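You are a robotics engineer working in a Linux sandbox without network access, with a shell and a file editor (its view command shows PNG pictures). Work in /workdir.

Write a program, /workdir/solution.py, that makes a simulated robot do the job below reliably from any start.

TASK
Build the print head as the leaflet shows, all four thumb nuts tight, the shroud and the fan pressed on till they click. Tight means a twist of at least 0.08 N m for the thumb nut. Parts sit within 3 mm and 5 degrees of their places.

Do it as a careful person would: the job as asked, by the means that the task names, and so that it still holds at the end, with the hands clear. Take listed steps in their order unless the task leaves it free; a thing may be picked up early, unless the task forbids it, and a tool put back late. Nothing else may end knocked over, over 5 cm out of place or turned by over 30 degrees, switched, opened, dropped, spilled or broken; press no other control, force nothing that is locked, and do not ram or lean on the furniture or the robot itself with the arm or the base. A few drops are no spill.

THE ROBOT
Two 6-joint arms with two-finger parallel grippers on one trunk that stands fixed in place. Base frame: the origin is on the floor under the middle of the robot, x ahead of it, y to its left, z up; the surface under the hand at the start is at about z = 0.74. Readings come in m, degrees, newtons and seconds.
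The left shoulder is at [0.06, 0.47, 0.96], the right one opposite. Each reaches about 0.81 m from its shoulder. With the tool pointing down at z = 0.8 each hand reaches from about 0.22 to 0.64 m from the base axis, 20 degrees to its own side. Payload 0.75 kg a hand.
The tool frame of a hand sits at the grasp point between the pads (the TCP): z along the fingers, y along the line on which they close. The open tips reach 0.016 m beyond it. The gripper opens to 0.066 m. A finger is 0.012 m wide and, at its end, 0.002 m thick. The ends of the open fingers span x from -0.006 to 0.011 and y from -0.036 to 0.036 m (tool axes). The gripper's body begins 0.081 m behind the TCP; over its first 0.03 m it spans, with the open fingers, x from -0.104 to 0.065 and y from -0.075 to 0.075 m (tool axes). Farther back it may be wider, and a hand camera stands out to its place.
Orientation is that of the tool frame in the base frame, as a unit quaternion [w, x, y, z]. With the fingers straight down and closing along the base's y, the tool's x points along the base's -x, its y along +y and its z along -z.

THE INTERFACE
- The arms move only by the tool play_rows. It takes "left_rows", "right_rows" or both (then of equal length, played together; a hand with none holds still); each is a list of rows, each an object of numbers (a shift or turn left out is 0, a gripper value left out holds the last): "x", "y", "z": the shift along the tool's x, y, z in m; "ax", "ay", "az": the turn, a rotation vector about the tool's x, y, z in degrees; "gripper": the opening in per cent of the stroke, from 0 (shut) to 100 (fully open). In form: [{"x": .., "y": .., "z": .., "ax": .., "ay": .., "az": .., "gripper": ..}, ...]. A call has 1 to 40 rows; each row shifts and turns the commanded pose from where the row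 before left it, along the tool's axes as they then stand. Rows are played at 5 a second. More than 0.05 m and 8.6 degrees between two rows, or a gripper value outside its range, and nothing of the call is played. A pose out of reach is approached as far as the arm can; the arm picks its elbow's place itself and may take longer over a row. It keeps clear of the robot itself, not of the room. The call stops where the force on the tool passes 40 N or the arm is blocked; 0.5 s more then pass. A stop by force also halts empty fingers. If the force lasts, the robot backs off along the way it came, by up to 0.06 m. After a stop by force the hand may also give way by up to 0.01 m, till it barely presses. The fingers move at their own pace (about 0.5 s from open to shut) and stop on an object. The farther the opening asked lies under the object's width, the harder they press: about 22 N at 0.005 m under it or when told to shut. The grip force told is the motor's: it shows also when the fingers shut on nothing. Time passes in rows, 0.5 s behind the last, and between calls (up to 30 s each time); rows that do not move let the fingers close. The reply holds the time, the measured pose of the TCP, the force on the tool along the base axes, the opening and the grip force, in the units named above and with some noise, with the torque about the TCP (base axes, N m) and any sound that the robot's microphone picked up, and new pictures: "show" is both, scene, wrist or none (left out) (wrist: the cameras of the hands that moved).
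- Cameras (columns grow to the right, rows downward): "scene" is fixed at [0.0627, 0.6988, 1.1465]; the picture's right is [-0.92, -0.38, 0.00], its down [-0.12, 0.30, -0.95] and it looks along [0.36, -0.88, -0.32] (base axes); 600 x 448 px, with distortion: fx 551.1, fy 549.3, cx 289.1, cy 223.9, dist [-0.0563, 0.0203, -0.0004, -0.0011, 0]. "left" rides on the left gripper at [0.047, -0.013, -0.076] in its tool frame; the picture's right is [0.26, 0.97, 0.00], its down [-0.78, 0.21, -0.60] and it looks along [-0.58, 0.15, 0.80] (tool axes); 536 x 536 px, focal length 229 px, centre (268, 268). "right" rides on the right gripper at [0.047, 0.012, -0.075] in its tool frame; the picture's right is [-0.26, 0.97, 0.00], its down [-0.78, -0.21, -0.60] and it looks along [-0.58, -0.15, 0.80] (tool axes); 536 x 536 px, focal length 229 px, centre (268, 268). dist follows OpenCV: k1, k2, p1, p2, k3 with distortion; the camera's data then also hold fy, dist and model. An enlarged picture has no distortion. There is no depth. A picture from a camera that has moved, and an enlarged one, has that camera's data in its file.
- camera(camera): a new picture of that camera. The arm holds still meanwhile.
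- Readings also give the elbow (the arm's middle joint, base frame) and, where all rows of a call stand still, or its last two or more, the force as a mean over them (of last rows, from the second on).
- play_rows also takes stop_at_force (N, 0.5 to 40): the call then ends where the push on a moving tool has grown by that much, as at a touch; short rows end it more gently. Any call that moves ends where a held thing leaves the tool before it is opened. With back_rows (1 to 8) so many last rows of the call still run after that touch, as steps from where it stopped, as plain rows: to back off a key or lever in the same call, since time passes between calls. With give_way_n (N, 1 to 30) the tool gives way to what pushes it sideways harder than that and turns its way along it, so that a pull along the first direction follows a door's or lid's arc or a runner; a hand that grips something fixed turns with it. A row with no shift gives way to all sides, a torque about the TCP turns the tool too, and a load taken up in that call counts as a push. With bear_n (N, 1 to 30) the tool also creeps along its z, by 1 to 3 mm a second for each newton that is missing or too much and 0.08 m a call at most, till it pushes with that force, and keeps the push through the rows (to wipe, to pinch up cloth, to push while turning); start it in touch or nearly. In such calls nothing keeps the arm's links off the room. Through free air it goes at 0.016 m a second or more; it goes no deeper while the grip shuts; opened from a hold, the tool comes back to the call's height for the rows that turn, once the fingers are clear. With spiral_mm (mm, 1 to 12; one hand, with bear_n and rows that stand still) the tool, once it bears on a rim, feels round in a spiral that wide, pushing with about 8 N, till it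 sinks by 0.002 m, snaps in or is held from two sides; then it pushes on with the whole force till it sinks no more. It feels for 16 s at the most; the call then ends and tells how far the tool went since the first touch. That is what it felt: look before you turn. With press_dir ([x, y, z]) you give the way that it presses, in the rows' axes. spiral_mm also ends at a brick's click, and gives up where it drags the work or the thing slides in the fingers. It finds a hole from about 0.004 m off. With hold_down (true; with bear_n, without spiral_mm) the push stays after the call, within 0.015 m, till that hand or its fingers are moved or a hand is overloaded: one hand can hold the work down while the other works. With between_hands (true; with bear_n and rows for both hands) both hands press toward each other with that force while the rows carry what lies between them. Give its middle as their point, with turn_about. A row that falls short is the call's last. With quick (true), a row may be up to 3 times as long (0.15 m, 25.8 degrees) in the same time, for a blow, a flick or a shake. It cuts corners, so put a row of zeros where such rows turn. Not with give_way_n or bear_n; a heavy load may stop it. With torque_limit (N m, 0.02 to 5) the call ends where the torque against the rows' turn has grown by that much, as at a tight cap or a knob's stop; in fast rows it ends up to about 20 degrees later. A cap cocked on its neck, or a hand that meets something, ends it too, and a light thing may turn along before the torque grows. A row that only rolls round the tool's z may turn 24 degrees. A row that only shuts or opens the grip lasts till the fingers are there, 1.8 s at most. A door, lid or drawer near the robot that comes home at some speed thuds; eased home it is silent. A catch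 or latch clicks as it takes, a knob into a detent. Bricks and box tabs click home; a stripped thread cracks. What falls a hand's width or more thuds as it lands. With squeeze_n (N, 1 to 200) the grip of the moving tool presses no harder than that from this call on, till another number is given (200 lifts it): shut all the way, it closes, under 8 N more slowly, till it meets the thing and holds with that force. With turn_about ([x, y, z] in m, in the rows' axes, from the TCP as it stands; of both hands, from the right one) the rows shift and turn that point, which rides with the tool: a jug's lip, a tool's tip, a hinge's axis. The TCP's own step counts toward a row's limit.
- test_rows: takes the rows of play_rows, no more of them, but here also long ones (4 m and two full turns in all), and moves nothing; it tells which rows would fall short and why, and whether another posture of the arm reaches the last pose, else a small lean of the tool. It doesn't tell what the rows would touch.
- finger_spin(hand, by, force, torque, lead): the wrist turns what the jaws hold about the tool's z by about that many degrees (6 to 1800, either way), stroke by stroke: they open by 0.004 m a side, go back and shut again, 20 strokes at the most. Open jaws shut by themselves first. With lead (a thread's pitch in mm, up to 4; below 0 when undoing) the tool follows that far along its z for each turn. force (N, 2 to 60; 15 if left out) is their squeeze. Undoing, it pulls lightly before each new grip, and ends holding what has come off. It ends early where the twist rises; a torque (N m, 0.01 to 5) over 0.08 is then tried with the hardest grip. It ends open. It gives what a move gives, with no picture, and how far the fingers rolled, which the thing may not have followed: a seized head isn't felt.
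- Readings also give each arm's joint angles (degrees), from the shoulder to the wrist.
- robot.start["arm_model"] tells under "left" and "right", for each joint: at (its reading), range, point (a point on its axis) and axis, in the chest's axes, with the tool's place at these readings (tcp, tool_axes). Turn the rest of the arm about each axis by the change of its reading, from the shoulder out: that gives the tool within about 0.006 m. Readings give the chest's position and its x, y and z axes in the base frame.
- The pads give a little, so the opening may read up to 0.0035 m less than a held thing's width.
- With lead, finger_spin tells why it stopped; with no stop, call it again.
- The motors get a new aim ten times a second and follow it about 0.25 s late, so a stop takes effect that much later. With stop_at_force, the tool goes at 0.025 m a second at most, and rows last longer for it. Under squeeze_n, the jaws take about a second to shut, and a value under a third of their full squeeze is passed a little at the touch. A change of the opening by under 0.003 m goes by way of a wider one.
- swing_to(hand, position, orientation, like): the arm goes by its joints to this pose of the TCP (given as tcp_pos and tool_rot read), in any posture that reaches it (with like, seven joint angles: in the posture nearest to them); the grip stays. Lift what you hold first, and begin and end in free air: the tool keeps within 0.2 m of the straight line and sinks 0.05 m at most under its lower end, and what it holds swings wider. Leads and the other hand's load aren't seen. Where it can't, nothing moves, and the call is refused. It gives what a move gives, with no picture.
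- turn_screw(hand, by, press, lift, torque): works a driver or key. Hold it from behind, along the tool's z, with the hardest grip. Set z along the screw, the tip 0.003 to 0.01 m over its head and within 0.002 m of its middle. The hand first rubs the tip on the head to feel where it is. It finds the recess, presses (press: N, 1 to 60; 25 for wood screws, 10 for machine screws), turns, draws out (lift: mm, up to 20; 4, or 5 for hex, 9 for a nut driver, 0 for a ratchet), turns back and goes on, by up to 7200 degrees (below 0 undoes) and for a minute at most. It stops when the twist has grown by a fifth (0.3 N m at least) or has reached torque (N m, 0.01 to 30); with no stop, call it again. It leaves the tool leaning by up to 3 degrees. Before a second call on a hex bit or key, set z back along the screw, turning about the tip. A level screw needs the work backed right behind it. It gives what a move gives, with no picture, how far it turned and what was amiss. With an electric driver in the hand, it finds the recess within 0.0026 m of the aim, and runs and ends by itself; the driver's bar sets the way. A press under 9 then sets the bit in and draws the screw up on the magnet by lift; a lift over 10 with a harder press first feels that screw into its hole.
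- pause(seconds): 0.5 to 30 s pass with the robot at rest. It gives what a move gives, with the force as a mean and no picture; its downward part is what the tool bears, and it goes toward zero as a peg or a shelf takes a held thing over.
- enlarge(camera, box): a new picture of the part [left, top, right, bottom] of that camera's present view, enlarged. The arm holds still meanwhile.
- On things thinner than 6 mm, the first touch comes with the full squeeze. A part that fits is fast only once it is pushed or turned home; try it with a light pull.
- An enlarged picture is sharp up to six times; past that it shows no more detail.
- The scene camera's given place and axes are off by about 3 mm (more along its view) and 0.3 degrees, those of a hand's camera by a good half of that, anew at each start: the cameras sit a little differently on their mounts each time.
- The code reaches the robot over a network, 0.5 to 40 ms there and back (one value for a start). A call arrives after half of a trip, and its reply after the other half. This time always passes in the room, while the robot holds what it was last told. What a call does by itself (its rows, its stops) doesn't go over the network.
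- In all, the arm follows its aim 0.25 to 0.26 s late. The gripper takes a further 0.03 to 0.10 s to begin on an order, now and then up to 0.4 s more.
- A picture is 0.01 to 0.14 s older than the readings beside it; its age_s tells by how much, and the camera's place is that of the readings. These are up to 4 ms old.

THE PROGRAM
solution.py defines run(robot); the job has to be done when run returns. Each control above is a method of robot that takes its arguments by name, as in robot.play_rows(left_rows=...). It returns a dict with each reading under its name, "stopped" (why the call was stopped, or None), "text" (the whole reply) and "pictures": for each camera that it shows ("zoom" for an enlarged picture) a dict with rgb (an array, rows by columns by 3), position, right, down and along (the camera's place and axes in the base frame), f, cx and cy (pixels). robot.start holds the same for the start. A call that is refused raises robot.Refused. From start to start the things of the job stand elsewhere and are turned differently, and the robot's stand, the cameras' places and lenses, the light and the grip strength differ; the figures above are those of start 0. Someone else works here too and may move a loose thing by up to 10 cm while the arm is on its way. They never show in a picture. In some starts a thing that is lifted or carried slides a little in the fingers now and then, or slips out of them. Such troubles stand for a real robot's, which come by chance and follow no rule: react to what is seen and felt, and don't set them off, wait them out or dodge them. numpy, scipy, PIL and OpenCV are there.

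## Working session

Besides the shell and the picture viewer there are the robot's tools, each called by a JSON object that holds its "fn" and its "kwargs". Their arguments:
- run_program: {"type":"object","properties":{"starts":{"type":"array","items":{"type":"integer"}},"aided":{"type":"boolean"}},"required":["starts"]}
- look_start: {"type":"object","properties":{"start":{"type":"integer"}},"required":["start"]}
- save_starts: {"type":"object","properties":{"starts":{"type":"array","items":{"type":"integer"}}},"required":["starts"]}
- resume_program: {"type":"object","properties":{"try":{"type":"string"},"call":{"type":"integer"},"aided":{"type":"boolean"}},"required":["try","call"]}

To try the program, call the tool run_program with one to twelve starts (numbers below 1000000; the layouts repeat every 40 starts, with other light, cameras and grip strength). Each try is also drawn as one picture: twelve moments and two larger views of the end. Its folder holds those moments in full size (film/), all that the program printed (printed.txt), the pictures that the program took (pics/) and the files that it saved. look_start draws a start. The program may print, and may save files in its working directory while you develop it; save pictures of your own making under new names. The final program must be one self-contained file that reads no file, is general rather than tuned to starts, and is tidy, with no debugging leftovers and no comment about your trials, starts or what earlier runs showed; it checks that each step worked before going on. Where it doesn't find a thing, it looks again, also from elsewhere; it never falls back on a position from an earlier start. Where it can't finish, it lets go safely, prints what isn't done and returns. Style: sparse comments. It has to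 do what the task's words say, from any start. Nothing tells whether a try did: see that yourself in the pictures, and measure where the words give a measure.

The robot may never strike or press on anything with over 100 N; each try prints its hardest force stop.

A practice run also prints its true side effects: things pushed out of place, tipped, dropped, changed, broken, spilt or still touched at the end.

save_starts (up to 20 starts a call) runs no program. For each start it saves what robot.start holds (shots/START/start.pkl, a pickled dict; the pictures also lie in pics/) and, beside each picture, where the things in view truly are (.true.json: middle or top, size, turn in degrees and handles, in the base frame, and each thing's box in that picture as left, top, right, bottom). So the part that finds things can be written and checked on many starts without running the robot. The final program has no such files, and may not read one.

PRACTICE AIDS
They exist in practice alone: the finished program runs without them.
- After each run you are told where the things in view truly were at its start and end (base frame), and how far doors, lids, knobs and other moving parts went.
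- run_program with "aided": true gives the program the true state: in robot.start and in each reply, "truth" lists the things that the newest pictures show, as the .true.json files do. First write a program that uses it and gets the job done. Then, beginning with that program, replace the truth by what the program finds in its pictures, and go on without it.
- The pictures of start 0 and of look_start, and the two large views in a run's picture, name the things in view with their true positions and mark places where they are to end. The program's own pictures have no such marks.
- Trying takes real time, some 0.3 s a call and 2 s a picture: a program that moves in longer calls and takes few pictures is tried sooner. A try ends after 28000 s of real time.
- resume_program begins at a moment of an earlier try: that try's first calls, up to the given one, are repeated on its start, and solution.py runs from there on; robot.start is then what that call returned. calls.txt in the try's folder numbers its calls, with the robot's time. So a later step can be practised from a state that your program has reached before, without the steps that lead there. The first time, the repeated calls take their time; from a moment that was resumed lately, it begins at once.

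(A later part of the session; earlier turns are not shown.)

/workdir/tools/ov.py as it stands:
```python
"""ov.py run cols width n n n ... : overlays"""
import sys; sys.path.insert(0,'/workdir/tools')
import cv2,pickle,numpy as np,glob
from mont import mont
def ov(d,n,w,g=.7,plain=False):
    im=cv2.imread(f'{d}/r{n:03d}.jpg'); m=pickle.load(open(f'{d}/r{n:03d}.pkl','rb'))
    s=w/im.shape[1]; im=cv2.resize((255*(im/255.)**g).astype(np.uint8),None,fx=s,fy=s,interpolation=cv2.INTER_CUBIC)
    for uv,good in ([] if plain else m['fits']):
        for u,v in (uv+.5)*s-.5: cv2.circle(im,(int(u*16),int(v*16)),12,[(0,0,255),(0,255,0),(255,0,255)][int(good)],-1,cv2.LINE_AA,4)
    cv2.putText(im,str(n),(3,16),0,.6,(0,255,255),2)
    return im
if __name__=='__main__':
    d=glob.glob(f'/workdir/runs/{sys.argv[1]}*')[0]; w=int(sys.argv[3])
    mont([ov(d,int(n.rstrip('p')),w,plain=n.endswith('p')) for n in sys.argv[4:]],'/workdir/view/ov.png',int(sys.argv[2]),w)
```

```bash
cd /workdir; python3 tools/ov.py 042_start134 3 600 42 49 54; cp view/ov.png view/a.png; sed -n 1,30p src/shape.py | head -5; grep -n 'hotend' src/*.py | grep -v '^src/t' | cut -c1-170
```

```text
import cv2
from scipy.spatial import ConvexHull, cKDTree


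class Shape:
src/bench.py:3:KIT = {'plate': 1, 'mount': 1, 'hotend': 1, 'shroud': 1, 'fan': 1, 'wheel': 4, 'nut': 4, 'round': 2, 'hex': 2}
src/bench.py:5:PERIOD = {'plate': 360, 'mount': 360, 'hotend': 360, 'shroud': 180, 'fan': 90, 'hex': 60, 'wheel': 1, 'nut': 1, 'round': 1}
src/debug.py:6:         'hot end mount': 'mount', 'hot end': 'hotend', 'fan shroud': 'shroud', 'hot end fan': 'fan'}
src/find.py:4:SIZES = [(0.042, 1.75, ('plate', 'mount')), (0.019, 2.0, ('shroud', 'fan', 'hotend')),
src/handle.py:4:TOPS = {'round': (9, 7, 0), 'hex': (9, 7, 0), 'wheel': (10, 12, 0), 'mount': (8, 8, 0), 'hotend': (22, 8, 7),
src/handle.py:279:        poses = [place @ frame([0, 0, 0.014 * a], rot([a, 0, 0])) for a in ((0, 0.12, 0.24) if self.part.kind == 'hotend' else (0,))]
src/handle.py:296:        if kind != 'hotend' and self.rests():
src/job.py:9:         + [('hotend', (0, 3, 27.3), 12), ('shroud', (0, 0, 27.3), 10), ('fan', (0, 0, 53.3), 5)])
src/models.py:71:def hotend_shape():
src/models.py:129:    'wheel': wheel_shape(), 'nut': nut_shape(), 'mount': mount_shape(), 'hotend': hotend_shape(),
src/plan.py:5:PASS = {'plate': 0.42, 'mount': 0.45, 'hotend': 0.35, 'shroud': 0.45, 'fan': 0.45, 'wheel': 0.5, 'nut': 0.5, 'round': 0.45, 'hex': 0.45}
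src/plan.py:17:    'hotend': [((0, 2), (90, 270), 22, 12)],
src/plan.py:28:TURNS = {'round': ANY, 'hex': ANY, 'wheel': ANY, 'nut': ANY, 'mount': [0], 'hotend': [0], 'shroud': [0, 180], 'fan': range(0, 360, 90)}
src/plan.py:29:STEEPEST = {'round': 20, 'hex': 20, 'wheel': 20, 'nut': 0, 'mount': 20, 'hotend': 20, 'shroud': 10, 'fan': 10}
src/plan.py:49:    leans = (0, 12, -12, 24, -24) if kind == 'hotend' and steepest > 20 else (0,)
src/plan.py:56:    found = [(kind, T[2, 3] * 1000) for shape, T in bench.pieces for kind in ('mount', 'hotend', 'shroud') if shape is SHAPES[kind]]
```

View /workdir/view/a.png

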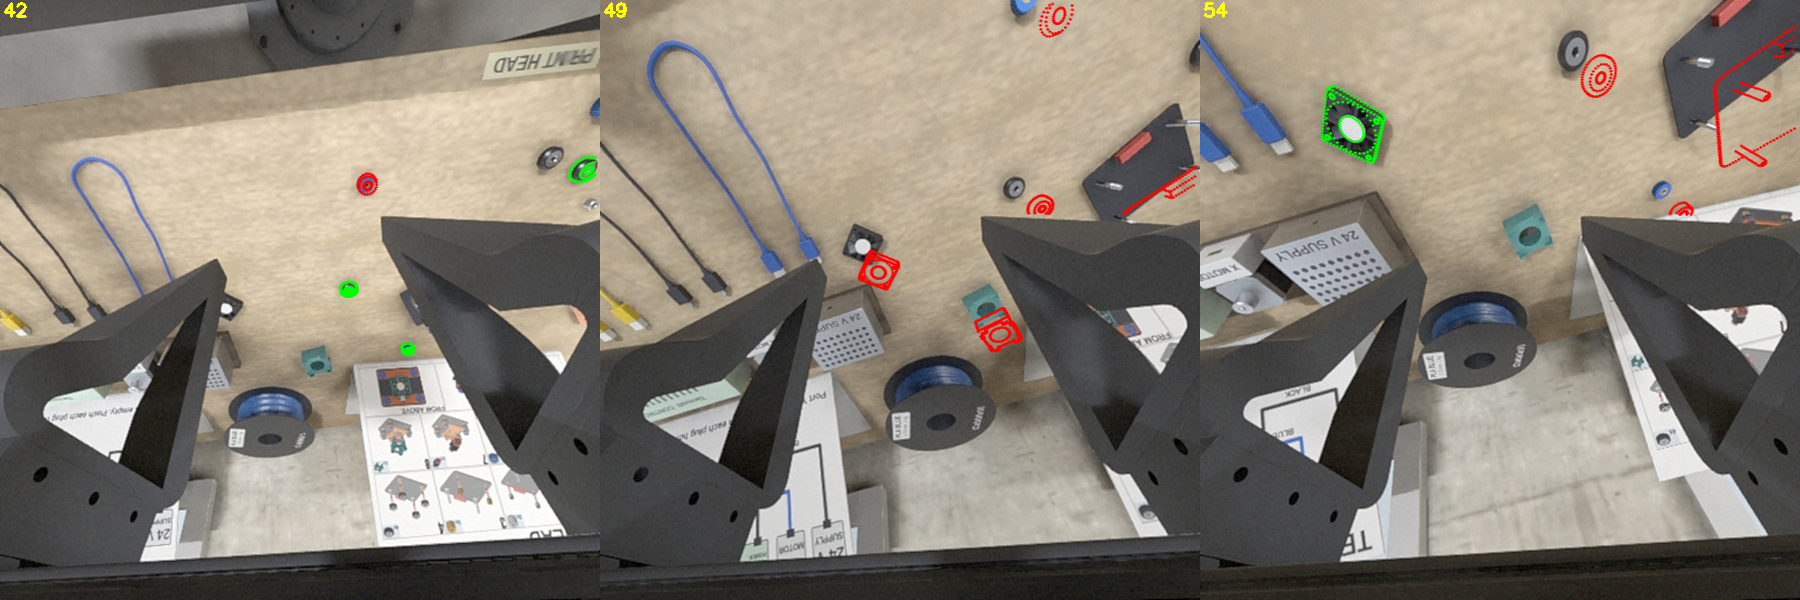

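```bash
cd /workdir; wc -l src/*.py; cat src/bench.py
```

```text
   349 src/arm.py
   105 src/base.py
   253 src/bench.py
   144 src/debug.py
   127 src/find.py
   476 src/handle.py
   177 src/job.py
   133 src/kin.py
   132 src/models.py
   212 src/plan.py
   201 src/see.py
   122 src/shape.py
   110 src/t1.py
    35 src/t10.py
    10 src/t11.py
    18 src/t2.py
    19 src/t3.py
   144 src/t4.py
   191 src/t5.py
    21 src/t6.py
    26 src/t7.py
    33 src/t8.py
    86 src/t9.py
  3124 total


KIT = {'plate': 1, 'mount': 1, 'hotend': 1, 'shroud': 1, 'fan': 1, 'wheel': 4, 'nut': 4, 'round': 2, 'hex': 2}
# The turn (degrees) after which each kind looks the same again.
PERIOD = {'plate': 360, 'mount': 360, 'hotend': 360, 'shroud': 180, 'fan': 90, 'hex': 60, 'wheel': 1, 'nut': 1, 'round': 1}
# These look much the same after a half turn.
HANDED = ('plate', 'mount')
SWAY = np.array([0.0015, 0.0003, 0.001, 0.01, 0.04, 0.02])


class Part:
    """A loose part; it rests on the table unless a hand holds it at the pose grip."""

    def __init__(self, kind, filt):
        self.kind, self.shape, self.filt = kind, SHAPES[kind], filt
        self.at = filt.add(np.zeros(3), np.zeros(3))
        self.grip, self.width, self.missed = None, 0.0, []
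        self.sure, self.score, self.facing = False, 0.0, 0.0

    @property
    def T(self):
        x, y, yaw = self.filt.x[self.at]
        return frame([x, y, TABLE], rot([0, 0, yaw]))

    def put(self, T, shift, turn):
        self.filt.reset(self.at, [T[0, 3], T[1, 3], heading(T)], np.zeros(3))
        self.doubt(shift, turn)

    def doubt(self, shift, turn):
        self.filt.loosen(self.at, [shift, shift, turn * (self.kind not in ROUND)])

    def confirm(self, seen):
        """A part is sure once it was clearly seen, and also which way round it lies."""
        if self.facing < 0:
            self.filt.x[self.at] += [0, 0, np.pi]
            self.facing *= -1
        self.sure = (self.sure or bool(seen)) and (self.kind not in HANDED or self.facing > 18)


class Bench:
    """Both arms and what is known of the parts on the table."""

    def __init__(self, robot):
        self.filt, self.table = Filter(), Table()
        self.arms = [Arm(robot, side, self.filt) for side in ('left', 'right')]
        self.parts, self.loose, self.doubts = [], dict(KIT), []
        self.plate = Part('plate', self.filt)
        self.pieces = [(self.plate.shape, np.eye(4))]

    def lying(self, but=None):
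        return [p for p in self.parts if p.grip is None and p is not but]

    @property
    def clicks(self):
        """How many catches were heard to take, less those heard to let go."""
        return sum(arm.snaps - arm.pops for arm in self.arms)

    def missing(self):
        return [kind for kind, count in self.loose.items() if sum(p.kind == kind and p.sure for p in self.parts) < count]

    def linked(self, arm, view, part):
        """How a part's pose in a picture changes with the filter's state, and the noise that no fit gets below."""
        at = part.T[:3, 3]
        H = -arm.slopes(at)
        H[[0, 1, 5], part.at] = np.eye(3)
        ray, depth = at - view.T[:3, 3], view.project(at)[1][2]
        edge, span = 0.00008 + 0.25 * depth / view.f, part.shape.radius
        noise = np.diag([edge ** 2] * 3 + [(edge / span) ** 2] * 3)
        noise[:3, :3] += np.outer(ray, ray) / (ray @ ray) * (edge * depth / span) ** 2
        return H, noise

    def learn(self, arm, view, part, body):
        H, noise = self.linked(arm, view, part)
        damp = np.linalg.inv(np.eye(6) + body.info @ noise)
        self.filt.update(H, damp @ body.info, damp @ (body.info @ gap(body.T, part.T) + body.pull))
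        if part.kind in HANDED and part.facing < 100:
            part.facing += facing(view, body)
            print('     facing', part.kind, round(part.facing))  #DBG

    def sight(self, arm, view, part):
        """Match one part in a picture and learn from it where the part and the hand are."""
        view.T, T = arm.pose() @ arm.eye, part.T
        uv, c = view.project(apply(T, part.shape.centre))
        size = part.shape.radius * view.f / max(c[2], 0.01)
        if c[2] < 0.02 or size < 4 or (uv < -size).any() or (uv > view.size + size).any():
            return None
        H, noise = self.linked(arm, view, part)
        others = [(p.shape, p.T, 0.001) for p in self.lying(part) if np.linalg.norm(p.T[:2, 3] - T[:2, 3]) < 0.15]
        cov = H @ self.filt.P @ H.T + noise / 4
        n = int(np.sqrt(cov[5, 5]) / 0.04) * (part.kind not in ROUND)
        body = locate(view, part.shape, T, cov, arm.blockers() + others, np.arange(-n, n + 1) * 0.1)
        good = body.count >= 16 and body.score > PASS[part.kind] and body.surprise < 30 and not (part.kind == 'round' and brassy(view, body))
        dbg.fit(view, part, body, good, T)  #DBG
        if good:
            self.learn(arm, view, part, body)
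        return bool(good) if body.count >= 16 else None

    def look(self, arm, box=None):
        """Take a picture; tells for each part whether it was found (None: out of sight)."""
        view = arm.picture(box)
        found = {part: self.sight(arm, view, part) for part in sorted(self.lying(), key=lambda p: -p.shape.radius)}
        view.T = arm.pose() @ arm.eye
        dbg.view(view, arm)  #DBG
        return view, found

    def check(self, arm, part):
        """Look that a part is still where it was, or forget it."""
        if self.look(arm)[1][part]:
            return
        part.doubt(0.003, 0.05)
        if not self.look(arm, arm.box_at(apply(part.T, part.shape.centre), part.shape.radius + 0.015))[1][part]:
            self.parts.remove(part)
            raise Setback('the %s is not where it was' % part.kind)

    def identify(self, arm, at, kinds):
        """Enlarge a spot, fit these kinds to it and keep the best that passes as a part."""
        shapes = {kind: self.plate.shape if kind == 'plate' else SHAPES[kind] for kind in kinds}
        view = arm.picture(arm.box_at(at, max(s.radius for s in shapes.values()) * 1.1 + 0.006))
        blockers = arm.blockers() + [(p.shape, p.T, 0.001) for p in self.lying() if np.linalg.norm(p.T[:3, 3] - at) < 0.15]
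        H, fits = arm.slopes(at), []
        for kind, shape in shapes.items():
            centre = view.on_plane(view.project(at)[0], TABLE + min(shape.centre[2], 0.01))
            uv, c = view.project(centre)
            poses = [frame([*centre[:2], TABLE]) @ turned(a) for a in np.radians(np.arange(0, PERIOD[kind], 6))]
            cov = H @ self.filt.P @ H.T + spread([0.004, 0.004, 0.001, 0.01, 0.01, 0.1 * (kind not in ROUND)])
            for _, k, shift in search(view, shape, poses, int((0.5 * shape.radius + 0.002) * view.f / c[2]), blockers, 1.5 + view.f / 900)[:6]:
                body = Body(shape, shifted(poses[k], view.on_plane(uv + shift, centre[2]) - centre), cov, blockers)
                body.colour = coloured(view, refine(view, body, (7, 6, 5, 4, 3, 2, 2)))
                dbg.cand(kind, body)  #DBG
                # Pictures of the parts stand at the back, so a find there has to be a clear one.
                least = PASS[kind] + (0.28 if centre[0] > 0.7 or on_paper(view, body) else 0.02)
                tinted = body.colour > (0.3 if kind in ('plate', 'wheel', 'fan') and body.score > least + 0.23 else 0.6)
                if body.count >= 30 and body.score > least and tinted and body.surprise < 25:
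                    fits.append((body.score + 0.2 * body.colour, kind, body))
        dbg.view(view, arm)  #DBG
        if fits:
            _, kind, body = max(fits, key=lambda f: f[0])
            part = self.plate if kind == 'plate' else Part(kind, self.filt)
            if part in self.parts and part.score > body.score:
                return
            centre = apply(body.T, part.shape.centre)
            part.put(shifted(body.T, view.on_plane(view.project(centre)[0], TABLE + part.shape.centre[2]) - centre), 0.1, 0.5)
            part.sure, part.score, part.facing = False, body.score, 0.0
            self.learn(arm, view, part, body)
            part.confirm(body.score > PASS[kind] + 0.25)
            self.parts = [p for p in self.parts if p is not part] + [part]
            print('  found', kind, part.T[:2, 3] * 1000, '%.0f' % np.degrees(heading(part.T)), '%.2f %.2f' % (body.score, getattr(body, 'colour', -1)))  #DBG

    def scan(self, arm, least=0.55):
        """Take a picture; confirm or forget the parts that it should show, and take in new ones."""
        view, found = self.look(arm)
        for part in found:
            centre = apply(part.T, part.shape.centre)
            doubtful = found[part] is False or found[part] is None and not part.sure
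            if doubtful and view.open_to(centre[None], arm.blockers(margin=0.004), 12)[0] and view.steep(centre):
                part.doubt(0.004, 0.05)
                found[part] = self.sight(arm, arm.picture(arm.box_at(centre, part.shape.radius + 0.012)), part)
                if found[part] is False:
                    print('  forget', part.kind, part.T[:2, 3] * 1000)  #DBG
                    self.parts.remove(part)
            part.confirm(found[part])
        view.T = arm.pose() @ arm.eye
        for uv, kinds in self.table.spots(view, arm.blockers(margin=0.002), least):
            at = view.on_plane(uv, TABLE + 0.003)
            kinds = [kind for kind in kinds if kind in self.missing()]
            near = min(np.linalg.norm((at - a.shoulder)[:2]) for a in self.arms) < 0.78
            if kinds and near and view.open_to(at[None], [(p.shape, p.T, 0.004) for p in self.lying()])[0]:
                dbg.spot(at, kinds)  #DBG
                self.identify(arm, at, kinds)
                view.T = arm.pose() @ arm.eye
        self.parts = [p for p in self.parts if p.sure or p.kind in self.missing()]
        return view

    def fit_grip(self, arm, view):
        """Find how the held part sits in the fingers, in which it may have slid and swung."""
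        part, T, view.T = arm.held, view.T, arm.eye
        fingers = [(s, F, 0.0006) for s, F in hand_parts(np.eye(4), arm.width)]

        def fit(grip):
            lever = np.eye(6)
            lever[:3, 3:] = np.cross(np.eye(3), grip[:3, 3] - PAD).T
            return locate(view, part.shape, grip, lever @ spread(SWAY) @ lever.T, fingers)

        body = fit(part.grip)
        if body.score < PASS[part.kind] + 0.15:
            down, pivot = -arm.pose()[2, :3], frame(apply(inv(part.grip), PAD))
            grips = [frame(PAD + down * slide, rot([0, pitch, 0])) @ frame(-PAD) @ part.grip @ pivot @ turned(yaw) @ inv(pivot)
                     for slide in (0, 0.002, 0.004, 0.006) for pitch in np.arange(-0.3, 0.31, 0.1)
                     for yaw in (np.arange(-0.9, 0.91, 0.075) if part is self.plate else (0,))]
            ranked = search(view, part.shape, grips, int(view.f / 60), fingers, 1 + view.f / 900)
            other = max([body] + [fit(grips[k]) for _, k, _ in ranked[:8]], key=lambda b: b.score)
            body = other if other.score > body.score + 0.08 else body
        dbg.grip(view, part, body, arm)  #DBG
        view.T = T
        if body.score > PASS[part.kind]:
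            part.grip = body.T
        return body.score > PASS[part.kind]

    def room(self, T, width, part=None, within=0.012):
        """The least distance between a hand at this pose and anything on the bench."""
        pieces = hand_parts(T, width) + [(SHAPES['palm'], T)]
        palm = apply(T, SHAPES['palm'].corners)
        height = palm[:, 2] - TABLE
        # Tall things stand at the back of the table, leaning away.
        least = min(within, height.min() - 0.005, (self.table.margin(palm) + 0.5 * height + (palm[:, 0] < 0.6)).min())
        for other in self.lying(part):
            place = other.T
            for shape, F in pieces:
                least = min(least, clearance(shape, F, other.shape, place, within))
        return least

    def rise(self, arm, T, margin):
        """How far a hand at this pose must rise to pass over what lies there."""
        pieces = hand_parts(T, arm.width) + [(SHAPES['palm'], T)] + ([(arm.held.shape, T @ arm.held.grip)] if arm.held else [])
        pts = np.vstack([apply(F, shape.pts[::3]) for shape, F in pieces])
        need = TABLE - pts[:, 2].min()
        for other in self.lying():
            near = np.linalg.norm(pts[:, :2] - apply(other.T, other.shape.centre)[:2], axis=1) < other.shape.radius + 0.02
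            if near.any():
                need = max(need, TABLE + other.shape.corners[:, 2].max() - pts[near, 2].min())
        return need + margin

    def travel(self, arm, goal, grip=None):
        """Go to a pose, over whatever lies between."""
        for other in self.arms:
            if other is not arm and not other.parked:
                self.park(other)
        if not self.swing(arm, goal, grip):
            raise Setback('the %s arm did not get through' % arm.side)

    def swing(self, arm, goal, grip=None):
        end = arm.solve(goal)
        if end is None:
            return False
        start, margin = arm.pose(), max(0.016, 0.6 * arm.held.shape.radius) if arm.held else 0.025
        n = int(max(np.linalg.norm(gap(goal, start)[:3]) / 0.04, np.abs(end - arm.q).max() / 0.13)) + 1
        joints = np.linspace(arm.q, end, n + 1)
        poses = [arm.pose(q) for q in joints]
        level = np.linspace(start[2, 3], goal[2, 3], n + 1)
        need = np.array([T[2, 3] + self.rise(arm, T, margin) for T in poses])
        need = np.max([need, np.r_[need[1:], 0], np.r_[0, need[:-1]]], axis=0)
        if n < 2:
            need[:] = 0
        path = [arm.chain.raised(q, z - T[2, 3]) for q, T, z in zip(joints, poses, np.maximum(level, need))]
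        if need[0] < start[2, 3]:
            path = path[1:]
        if need[-1] > goal[2, 3]:
            path.append(end)
        return arm.follow(path, grip)

    def park(self, arm):
        self.swing(arm, frame([0.33, 0.4 * arm.sign, TABLE + 0.2], rot([0, 0, -0.25 * arm.sign]) @ DOWN))
        arm.parked = True
```

```bash
cd /workdir; cat src/job.py; cat src/t11.py; cat src/see.py
```

```text
# Hand poses for the first look round: place, height, heading and tilt.
SURVEY = [(0.29, 0.17, 0.24, -0.2, 0), (0.42, 0.24, 0.22, -0.05, 0), (0.5, 0.2, 0.2, -0.15, 0.25),
          (0.4, 0.05, 0.15, -1.7, 0), (0.42, 0.27, 0.17, 2.0, 0)]
# The leaflet's steps: kind, seat above the deck and how far above it the part first meets the work (mm).
STEPS = ([(kind, (*at, 0), POST_TOP - DECK) for kind, at in zip(('round', 'round', 'hex', 'hex'), POSTS)]
         + [('wheel', (*at, 9.3), 26) for at in POSTS] + [('mount', (0, 0, 19.3), 16)] + [('nut', (*at, 27.5), 7.5) for at in POSTS]
         + [('hotend', (0, 3, 27.3), 12), ('shroud', (0, 0, 27.3), 10), ('fan', (0, 0, 53.3), 5)])


class Unfinished(Exception):
    pass


def survey(bench):
    """Find the parts and the free table, and learn from the pictures how each arm errs."""
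    fingers = np.array([(x, k * y, z) for k in (-1, 1) for x, y, z in ((0, 0.04, 0.016), (0.02, 0.05, -0.02))])
    for arm in bench.arms:
        views, closeups = [], [arm.picture(arm.box_around(fingers))]
        for x, y, z, yaw, tilt in SURVEY:
            bench.travel(arm, frame([x, y * arm.sign, TABLE + z], rot([0, 0, yaw * arm.sign]) @ rot([0, -tilt, 0]) @ DOWN))
            if not views:
                arm.fit_fingers(closeups + [arm.picture(arm.box_around(fingers))])
            views.append((bench.scan(arm), arm.q))
        for view, q in views:
            view.T = arm.pose(q) @ arm.eye
            bench.table.see(view, arm.blockers(arm.pose(q), 0.002))
    gather(bench, bench.plate.T[:2, 3])
    if bench.plate not in bench.parts:
        raise Unfinished('the plate was not found')
    for part in bench.lying():
        bench.table.cover(outline(part, part.T))


def look_out(bench, point, distance, roll):
    """Bring a hand's camera over a place on the table; gives that arm, or None."""
    for tilt in (0, 0.25, 0.5, 0.75):
        for arm in sorted(bench.arms, key=lambda a: (a.parked, -a.sign * point[1])):
            out = point - arm.shoulder[:2]
            R = rot([0, 0, np.arctan2(out[1], out[0])]) @ rot([0, -tilt, 0]) @ rot([0, 0, roll]) @ DOWN
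            goal = frame([*point, TABLE] - R[:, 2] * distance, R)
            if arm.solve(goal, 0.01) is not None:
                bench.travel(arm, goal)
                return arm


def gather(bench, near):
    """Look from ever more places, and ever less choosily, till every loose part is known."""
    doubted = []
    for least, distance, roll in ((0.5, 0.2, 0), (0.42, 0.17, 0.9), (0.35, 0.15, -0.9)):
        places = [near] + sorted((np.array([x, y]) for x in (0.28, 0.43, 0.58) for y in (-0.33, -0.11, 0.11, 0.33)),
                                 key=lambda p: np.linalg.norm(p - near))
        while places and bench.missing():
            print('  gather', bench.missing())  #DBG
            unsure = [p for p in bench.lying() if not p.sure and doubted.count(p) < 2]
            doubted += unsure[:1]
            arm = look_out(bench, unsure[0].T[:2, 3], 0.12, roll) if unsure else look_out(bench, places.pop(0), distance, roll)
            if arm:
                bench.scan(arm, least)


def recover(bench):
    """Lift the hands, find whatever is missing and lay down what they still hold."""
    bench.parts = [p for p in bench.parts if p.grip is None or any(arm.held is p for arm in bench.arms)]
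    if all(arm.held is not bench.plate for arm in bench.arms):
        bench.plate.grip = None
    arm = min(bench.arms, key=lambda a: a.pose()[2, 3])
    near = arm.pose()[:2, 3]
    arm.move(shifted(arm.pose(), UP * 0.04))
    arm = look_out(bench, near, 0.15, 0)
    if arm:
        bench.scan(arm, 0.5)
    gather(bench, near)
    if bench.plate not in bench.parts:
        raise Unfinished('the plate was not found again')
    for arm in bench.arms:
        if arm.held:
            put_away(bench, arm)


def make_room(bench, seat):
    """The plate wanders as it is worked on: find what it has shoved, and site it anew if need be."""
    plate = bench.plate
    hull = outline(plate, plate.T)
    shoved = [p for p in bench.lying(plate) if between(hull, outline(p, p.T)) < 0.003]
    if shoved:
        print('== shoved', [p.kind for p in shoved])  #DBG
        bench.parts = [p for p in bench.parts if p not in shoved]
        gather(bench, plate.T[:2, 3])
        if plate not in bench.parts:
            raise Setback('the plate is not where it was')
    if shoved or not reaching(bench, plate.T @ seat) or not bench.table.holds(hull, 0.005):
        site_plate(bench, seat)


def screw_down(bench, nut, visits):
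    """Whether the nut got tight; None if it isn't on its post."""
    if next(visits):
        make_room(bench, nut.seat)
        nut.come_back()
    return nut.tighten() if nut.spin() else None


def build(bench, kind, seat, lead):
    seat = frame((np.array(seat) + [0, 0, DECK]) / 1000)
    make_room(bench, seat)
    arm, seat = fetch(bench, kind, seat)
    work = (Nut if kind == 'nut' else Fitting)(bench, arm, seat, lead / 1000)
    if kind == 'nut':
        work.start()
        good = persist(bench, screw_down, work, itertools.count())
    else:
        good = work.fit()
    if good is None:
        bench.plate.shape = Shape.joined(bench.pieces)
        raise Setback('the nut is not on its post')
    if not good:
        bench.doubts.append('a nut may not be tight' if kind == 'nut' else 'the %s may not be home' % kind)
    work.done()


def press_shroud(bench):
    """The shroud may spring out as the fan goes on; it is then pressed home by its sides."""
    plan = plan_move(bench, bench.plate, bench.plate.T[None], 10, {})
    if plan:
        _, arm, grasp, _ = plan
        take_hold(bench, arm, bench.plate, grasp)
        for force in (6, 14, 22):
            if bench.clicks < len(CLICKING):
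                arm.bear(force)
        arm.lean(0)
        release(arm)
    if bench.clicks < len(CLICKING):
        bench.doubts.append('a catch may not have taken')


def persist(bench, action, *args):
    for attempt in range(8):
        try:
            if attempt:
                recover(bench)
            return action(bench, *args)
        except Setback as trouble:
            print('Trying again: %s.' % trouble)
    raise Unfinished('too many setbacks')


def run(robot):
    robot = dbg.robot = Spy(robot)  #DBG
    bench, steps = Bench(robot), list(STEPS)
    if STATE:  #DBG
        bench = dbg.restore(robot)  #DBG
        steps = steps[len(bench.pieces) - 1:]  #DBG
    try:
        if not STATE:  #DBG
            survey(bench)  #DEDENT
            dbg.save(bench, 'survey')  #DBG
        if len(bench.pieces) == 1:  #DBG
            persist(bench, site_plate)  #DEDENT
        while steps:
            dbg.save(bench, steps[0][0])  #DBG
            persist(bench, build, *steps[0])
            steps.pop(0)
        if bench.clicks < len(CLICKING):
            persist(bench, press_shroud)
        print('All parts are on, but %s.' % ' and '.join(bench.doubts) if bench.doubts else 'The print head is built.')
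    except (Unfinished, Setback, robot.Refused) as reason:
        print('Stopped: %s. Not fitted: %s.' % (reason, ', '.join(step[0] for step in steps) or 'nothing'))
    for arm in bench.arms:
        try:
            if arm.held:
                put_away(bench, arm)
        except Setback as trouble:
            print('While laying a part down, %s.' % trouble)
        bench.park(arm)
    print('END clock %.0f calls %d real %.0f' % (dbg.clock, robot.calls, time.time() - dbg.t0))  #DBG


def run(robot):
    robot = dbg.robot = Spy(robot)
    bench = Bench(robot)
    survey(bench)
    things = {}
    for p in bench.parts:
        print('PART', p.kind, p.sure, (p.T[:2, 3] * 1000).round(), round(np.degrees(heading(p.T))), round(p.facing))
    print('MISSING', bench.missing())

def woodiness(rgb):
    r, g, b = np.moveaxis(rgb.astype(np.float32) + 1, -1, 0)
    return (r > 60) & (r < 252) & (g / r > 0.66) & (g / r < 0.97) & (b / g > 0.5) & (b / g < 0.88)


class View:
    """One picture, with the camera's pose T in the frame that bodies are given in."""

    def __init__(self, pic, T, wood=None):
        self.rgb, self.T, self.maps = pic['rgb'], T, {}
        self.f, self.c = pic['f'], np.array([pic['cx'], pic['cy']]) - 0.5
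        self.size = np.array(self.rgb.shape[1::-1])
        small = self.rgb[::4, ::4]
        mask = woodiness(small)
        if wood is None:
            wood = np.median(small[mask], axis=0) if mask.sum() > 200 else np.array([170.0, 140, 100])
        level = np.median(small[mask][:, 1]) if mask.sum() > 500 else wood[1]
        self.wood = wood * level / wood[1]
        self.norm = cv2.GaussianBlur(self.rgb.astype(np.float32), (0, 0), 0.7) / self.wood.astype(np.float32)
        self.feature = cv2.transform(self.norm, np.float32([[0.25, 0.3, 0.15], [1.3, -1.3, 0], [0, 0.8, -0.8]]))

    def project(self, pts):
        c = (pts - self.T[:3, 3]) @ self.T[:3, :3]
        return c[..., :2] / np.maximum(c[..., 2:], 1e-4) * self.f + self.c, c

    def ray(self, uv):
        uv = np.asarray(uv, float)
        return np.concatenate([(uv - self.c) / self.f, np.ones(uv.shape[:-1] + (1,))], -1) @ self.T[:3, :3].T

    def on_plane(self, uv, z):
        d = self.ray(uv)
        return self.T[:3, 3] + d * (z - self.T[2, 3]) / d[..., 2:]

    def steep(self, pts):
        d = self.T[:3, 3] - pts
        return np.linalg.norm(d, axis=-1) < 1.8 * d[..., 2]

    def sample(self, image, uv):
        uv = uv.astype(np.float32)
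        return cv2.remap(image, uv[..., 0], uv[..., 1], cv2.INTER_LINEAR, borderMode=cv2.BORDER_REPLICATE)

    def open_to(self, pts, blockers, border=3):
        uv, c = self.project(pts)
        ok = (c[:, 2] > 0.02) & (uv > border).all(1) & (uv < self.size - 1 - border).all(1)
        for shape, T, margin in blockers:
            if ok.any():
                Ti = inv(T)
                ok[ok] = ~shape.hides(apply(Ti, self.T[:3, 3]), apply(Ti, pts[ok]), margin)
        return ok

    def edges(self, shape, T, blockers=(), limit=400):
        """The edge points of a shape that show in this picture, with their weights."""
        eye = apply(inv(T), self.T[:3, 3])
        look = eye - shape.pts
        f1, f2 = (look * shape.n1).sum(1) > 0, (look * shape.n2).sum(1) > 0
        weight = shape.weight * np.where(f1 != f2, 1, shape.sharp * f1)
        idx = np.flatnonzero(weight > 0)
        idx = idx[self.open_to(apply(T, shape.pts[idx]), [(shape, T, -0.00012), *blockers])]
        if len(idx) > limit:
            idx = idx[np.linspace(0, len(idx) - 1, limit).astype(int)]
        return idx, weight[idx]

    def normals(self, shape, T, idx):
        pts = apply(T, shape.pts[idx])
        uv, c = self.project(pts)
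        t = self.project(pts + shape.dirs[idx] @ T[:3, :3].T * 1e-4)[0] - uv
        t /= np.linalg.norm(t, axis=1)[:, None] + 1e-12
        return pts, uv, c, np.c_[-t[:, 1], t[:, 0]]

    def nearest_edge(self, uv, n, reach):
        """Offset along each normal to the likeliest edge, and its strength."""
        k = int(np.ceil(reach)) + 2
        d = np.arange(-k, k + 1)
        line = uv[:, None] + d[None, :, None] * n[:, None]
        side = (n[:, ::-1] * [1, -1])[:, None]
        a, b, c = (self.sample(self.feature, line + s * side) for s in (-1, 0, 1))
        mean = (a + b + c) / 3
        g = np.linalg.norm(mean[:, 2:] - mean[:, :-2], axis=2) / 2
        along = np.linalg.norm(c - a, axis=2)[:, 2:-2] / 2
        mid = g[:, 1:-1]
        peak = (mid >= g[:, :-2]) & (mid > g[:, 2:]) & (mid > along)
        score = peak * mid / (mid + 0.06) * np.exp(-(d[2:-2] / reach) ** 2)
        j, i = score.argmax(1), np.arange(len(uv))
        lo, top, hi = g[i, j], g[i, j + 1], g[i, j + 2]
        shift = np.clip(0.5 * (lo - hi) / np.minimum(lo - 2 * top + hi, -1e-9), -0.5, 0.5)
        return d[2:-2][j] + shift, top * peak[i, j]

    def responses(self, blur):
        if blur in self.maps:
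            return self.maps[blur]
        gx, gy = (cv2.Sobel(self.feature, cv2.CV_32F, *d, ksize=3) / 8 for d in ((1, 0), (0, 1)))
        xx, xy, yy = (gx * gx).sum(2), (gx * gy).sum(2), (gy * gy).sum(2)
        total = xx + yy
        strength = total / (total + 0.025 ** 2) / (total + 1e-9)
        maps = []
        for a in np.arange(8) * np.pi / 8:
            fit = np.maximum((xx - yy) * np.float32(np.cos(2 * a)) + 2 * xy * np.float32(np.sin(2 * a)), 0) * strength
            maps.append(cv2.GaussianBlur(fit, (0, 0), blur))
        self.maps[blur] = np.array(maps)
        return self.maps[blur]


def search(view, shape, poses, reach, blockers=(), blur=1.0):
    """Slide each pose over the picture by up to reach pixels; gives (score, pose index, pixel shift), best first."""
    maps = np.pad(view.responses(blur), ((0, 0), (reach, reach), (reach, reach)))
    found = []
    for k, T in enumerate(poses):
        idx, w = view.edges(shape, T, blockers, 140)
        if len(idx) < 10:
            continue
        _, uv, _, n = view.normals(shape, T, idx)
        bins = np.round(np.arctan2(n[:, 1], n[:, 0]) * 8 / np.pi).astype(int) % 8
        total = np.zeros((2 * reach + 1,) * 2, np.float32)
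        for (u, v), b, wi in zip(np.round(uv).astype(int), bins, w):
            total += np.float32(wi) * maps[b, v:v + 2 * reach + 1, u:u + 2 * reach + 1]
        _, best, _, at = cv2.minMaxLoc(total)
        found.append((best / w.sum(), k, np.array(at) - reach))
    return sorted(found, key=lambda f: -f[0])


class Body:
    """A shape at a pose, with the covariance of that pose (shift and turn about its origin)."""

    def __init__(self, shape, T, cov, blockers=()):
        self.shape, self.T, self.prior, self.blockers = shape, T.copy(), T.copy(), blockers
        self.root = np.linalg.cholesky(cov + 1e-12 * np.eye(6))
        self.score, self.count = 0.0, 0


def spread(sigma, T=np.eye(4)):
    B = np.kron(np.eye(2), T[:3, :3]) * sigma
    return B @ B.T


def edge_terms(view, shape, T, idx, weight, reach):
    """Residuals (px), their weights, and their slopes for a shift and a turn of the shape about its origin."""
    pts, uv, c, n = view.normals(shape, T, idx)
    offset, strength = view.nearest_edge(uv, n, reach)
    g = np.c_[n, -(n * c[:, :2]).sum(1) / c[:, 2]] * view.f / c[:, 2:] @ view.T[:3, :3].T
    w = weight * strength ** 2 / (strength ** 2 + 0.02 ** 2)
    return offset, w, np.c_[g, np.cross(pts - T[:3, 3], g)]


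def matched(view, residuals, weights):
    return float((weights * np.exp(-(residuals / (1 + view.f / 900)) ** 2)).sum())


def facing(view, body):
    """How much the edges that a half turn would change speak for the way round that a body is fitted."""
    shape, votes = body.shape, []
    odd = cKDTree(shape.pts).query(shape.pts * [-1, -1, 1])[0] > 0.002
    for T in body.T, body.T @ frame(R=rot([0, 0, np.pi])):
        idx, weight = view.edges(shape, T, body.blockers)
        weight = weight * odd[idx]
        votes.append(matched(view, *edge_terms(view, shape, T, idx, weight, 2)[:2]) - 0.36 * weight.sum() if weight.any() else 0)
    return votes[0] - votes[1]


def refine(view, body, reaches=(5, 4, 3, 2, 2)):
    """Fit a body to the picture's edges; body.score is the share of them that is found."""
    for step, reach in enumerate(reaches):
        if step in (0, 2):
            idx, weight = view.edges(body.shape, body.T, body.blockers)
        body.count = len(idx)
        if len(idx) < 8:
            body.score = 0.0
            return body
        r, w, slopes = edge_terms(view, body.shape, body.T, idx, weight, reach)
        J, pull = slopes @ body.root, np.linalg.solve(body.root, gap(body.prior, body.T))
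        x = np.zeros(6)
        for scale in (reach, reach / 2, reach / 3):
            robust = w / (1 + ((r - J @ x) / scale) ** 2) ** 2
            x = np.linalg.solve(J.T @ (J * robust[:, None]) + np.eye(6), J.T @ (robust * r) + pull)
        d = body.root @ x
        body.T = frame(body.T[:3, 3] + d[:3], rot(d[3:]) @ body.T[:3, :3])
        r = r - J @ x
    body.score = matched(view, r, w) / weight.sum()
    body.info, body.pull = slopes.T @ (slopes * robust[:, None]), slopes.T @ (robust * r)
    body.surprise = float((np.linalg.solve(body.root, gap(body.T, body.prior)) ** 2).sum())
    return body


def locate(view, shape, T, cov, blockers=(), turns=(0,)):
    """The best fit of a shape near the pose T."""
    centre = apply(T, shape.centre)
    uv, c = view.project(centre)
    sway = np.sqrt(np.linalg.eigvalsh(cov[:3, :3])[-1]) * view.f / max(c[2], 0.05)
    starts = [T]
    if sway > 1.2 or len(turns) > 1:
        poses = [T @ frame(R=rot([0, 0, a])) for a in turns]
        found = search(view, shape, poses, int(np.clip(3 * sway + 2, 4, 60)), blockers, 1 + view.f / 900)
        for _, k, shift in found[:3]:
            starts.append(frame(view.ray(uv + shift) * c[2] + view.T[:3, 3] - centre) @ poses[k])
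    fits = []
    for start in starts:
        body = Body(shape, T, cov, blockers)
        body.T = start
        fits.append(refine(view, body))
    return max(fits, key=lambda b: b.score and b.score - 0.003 * b.surprise)
```

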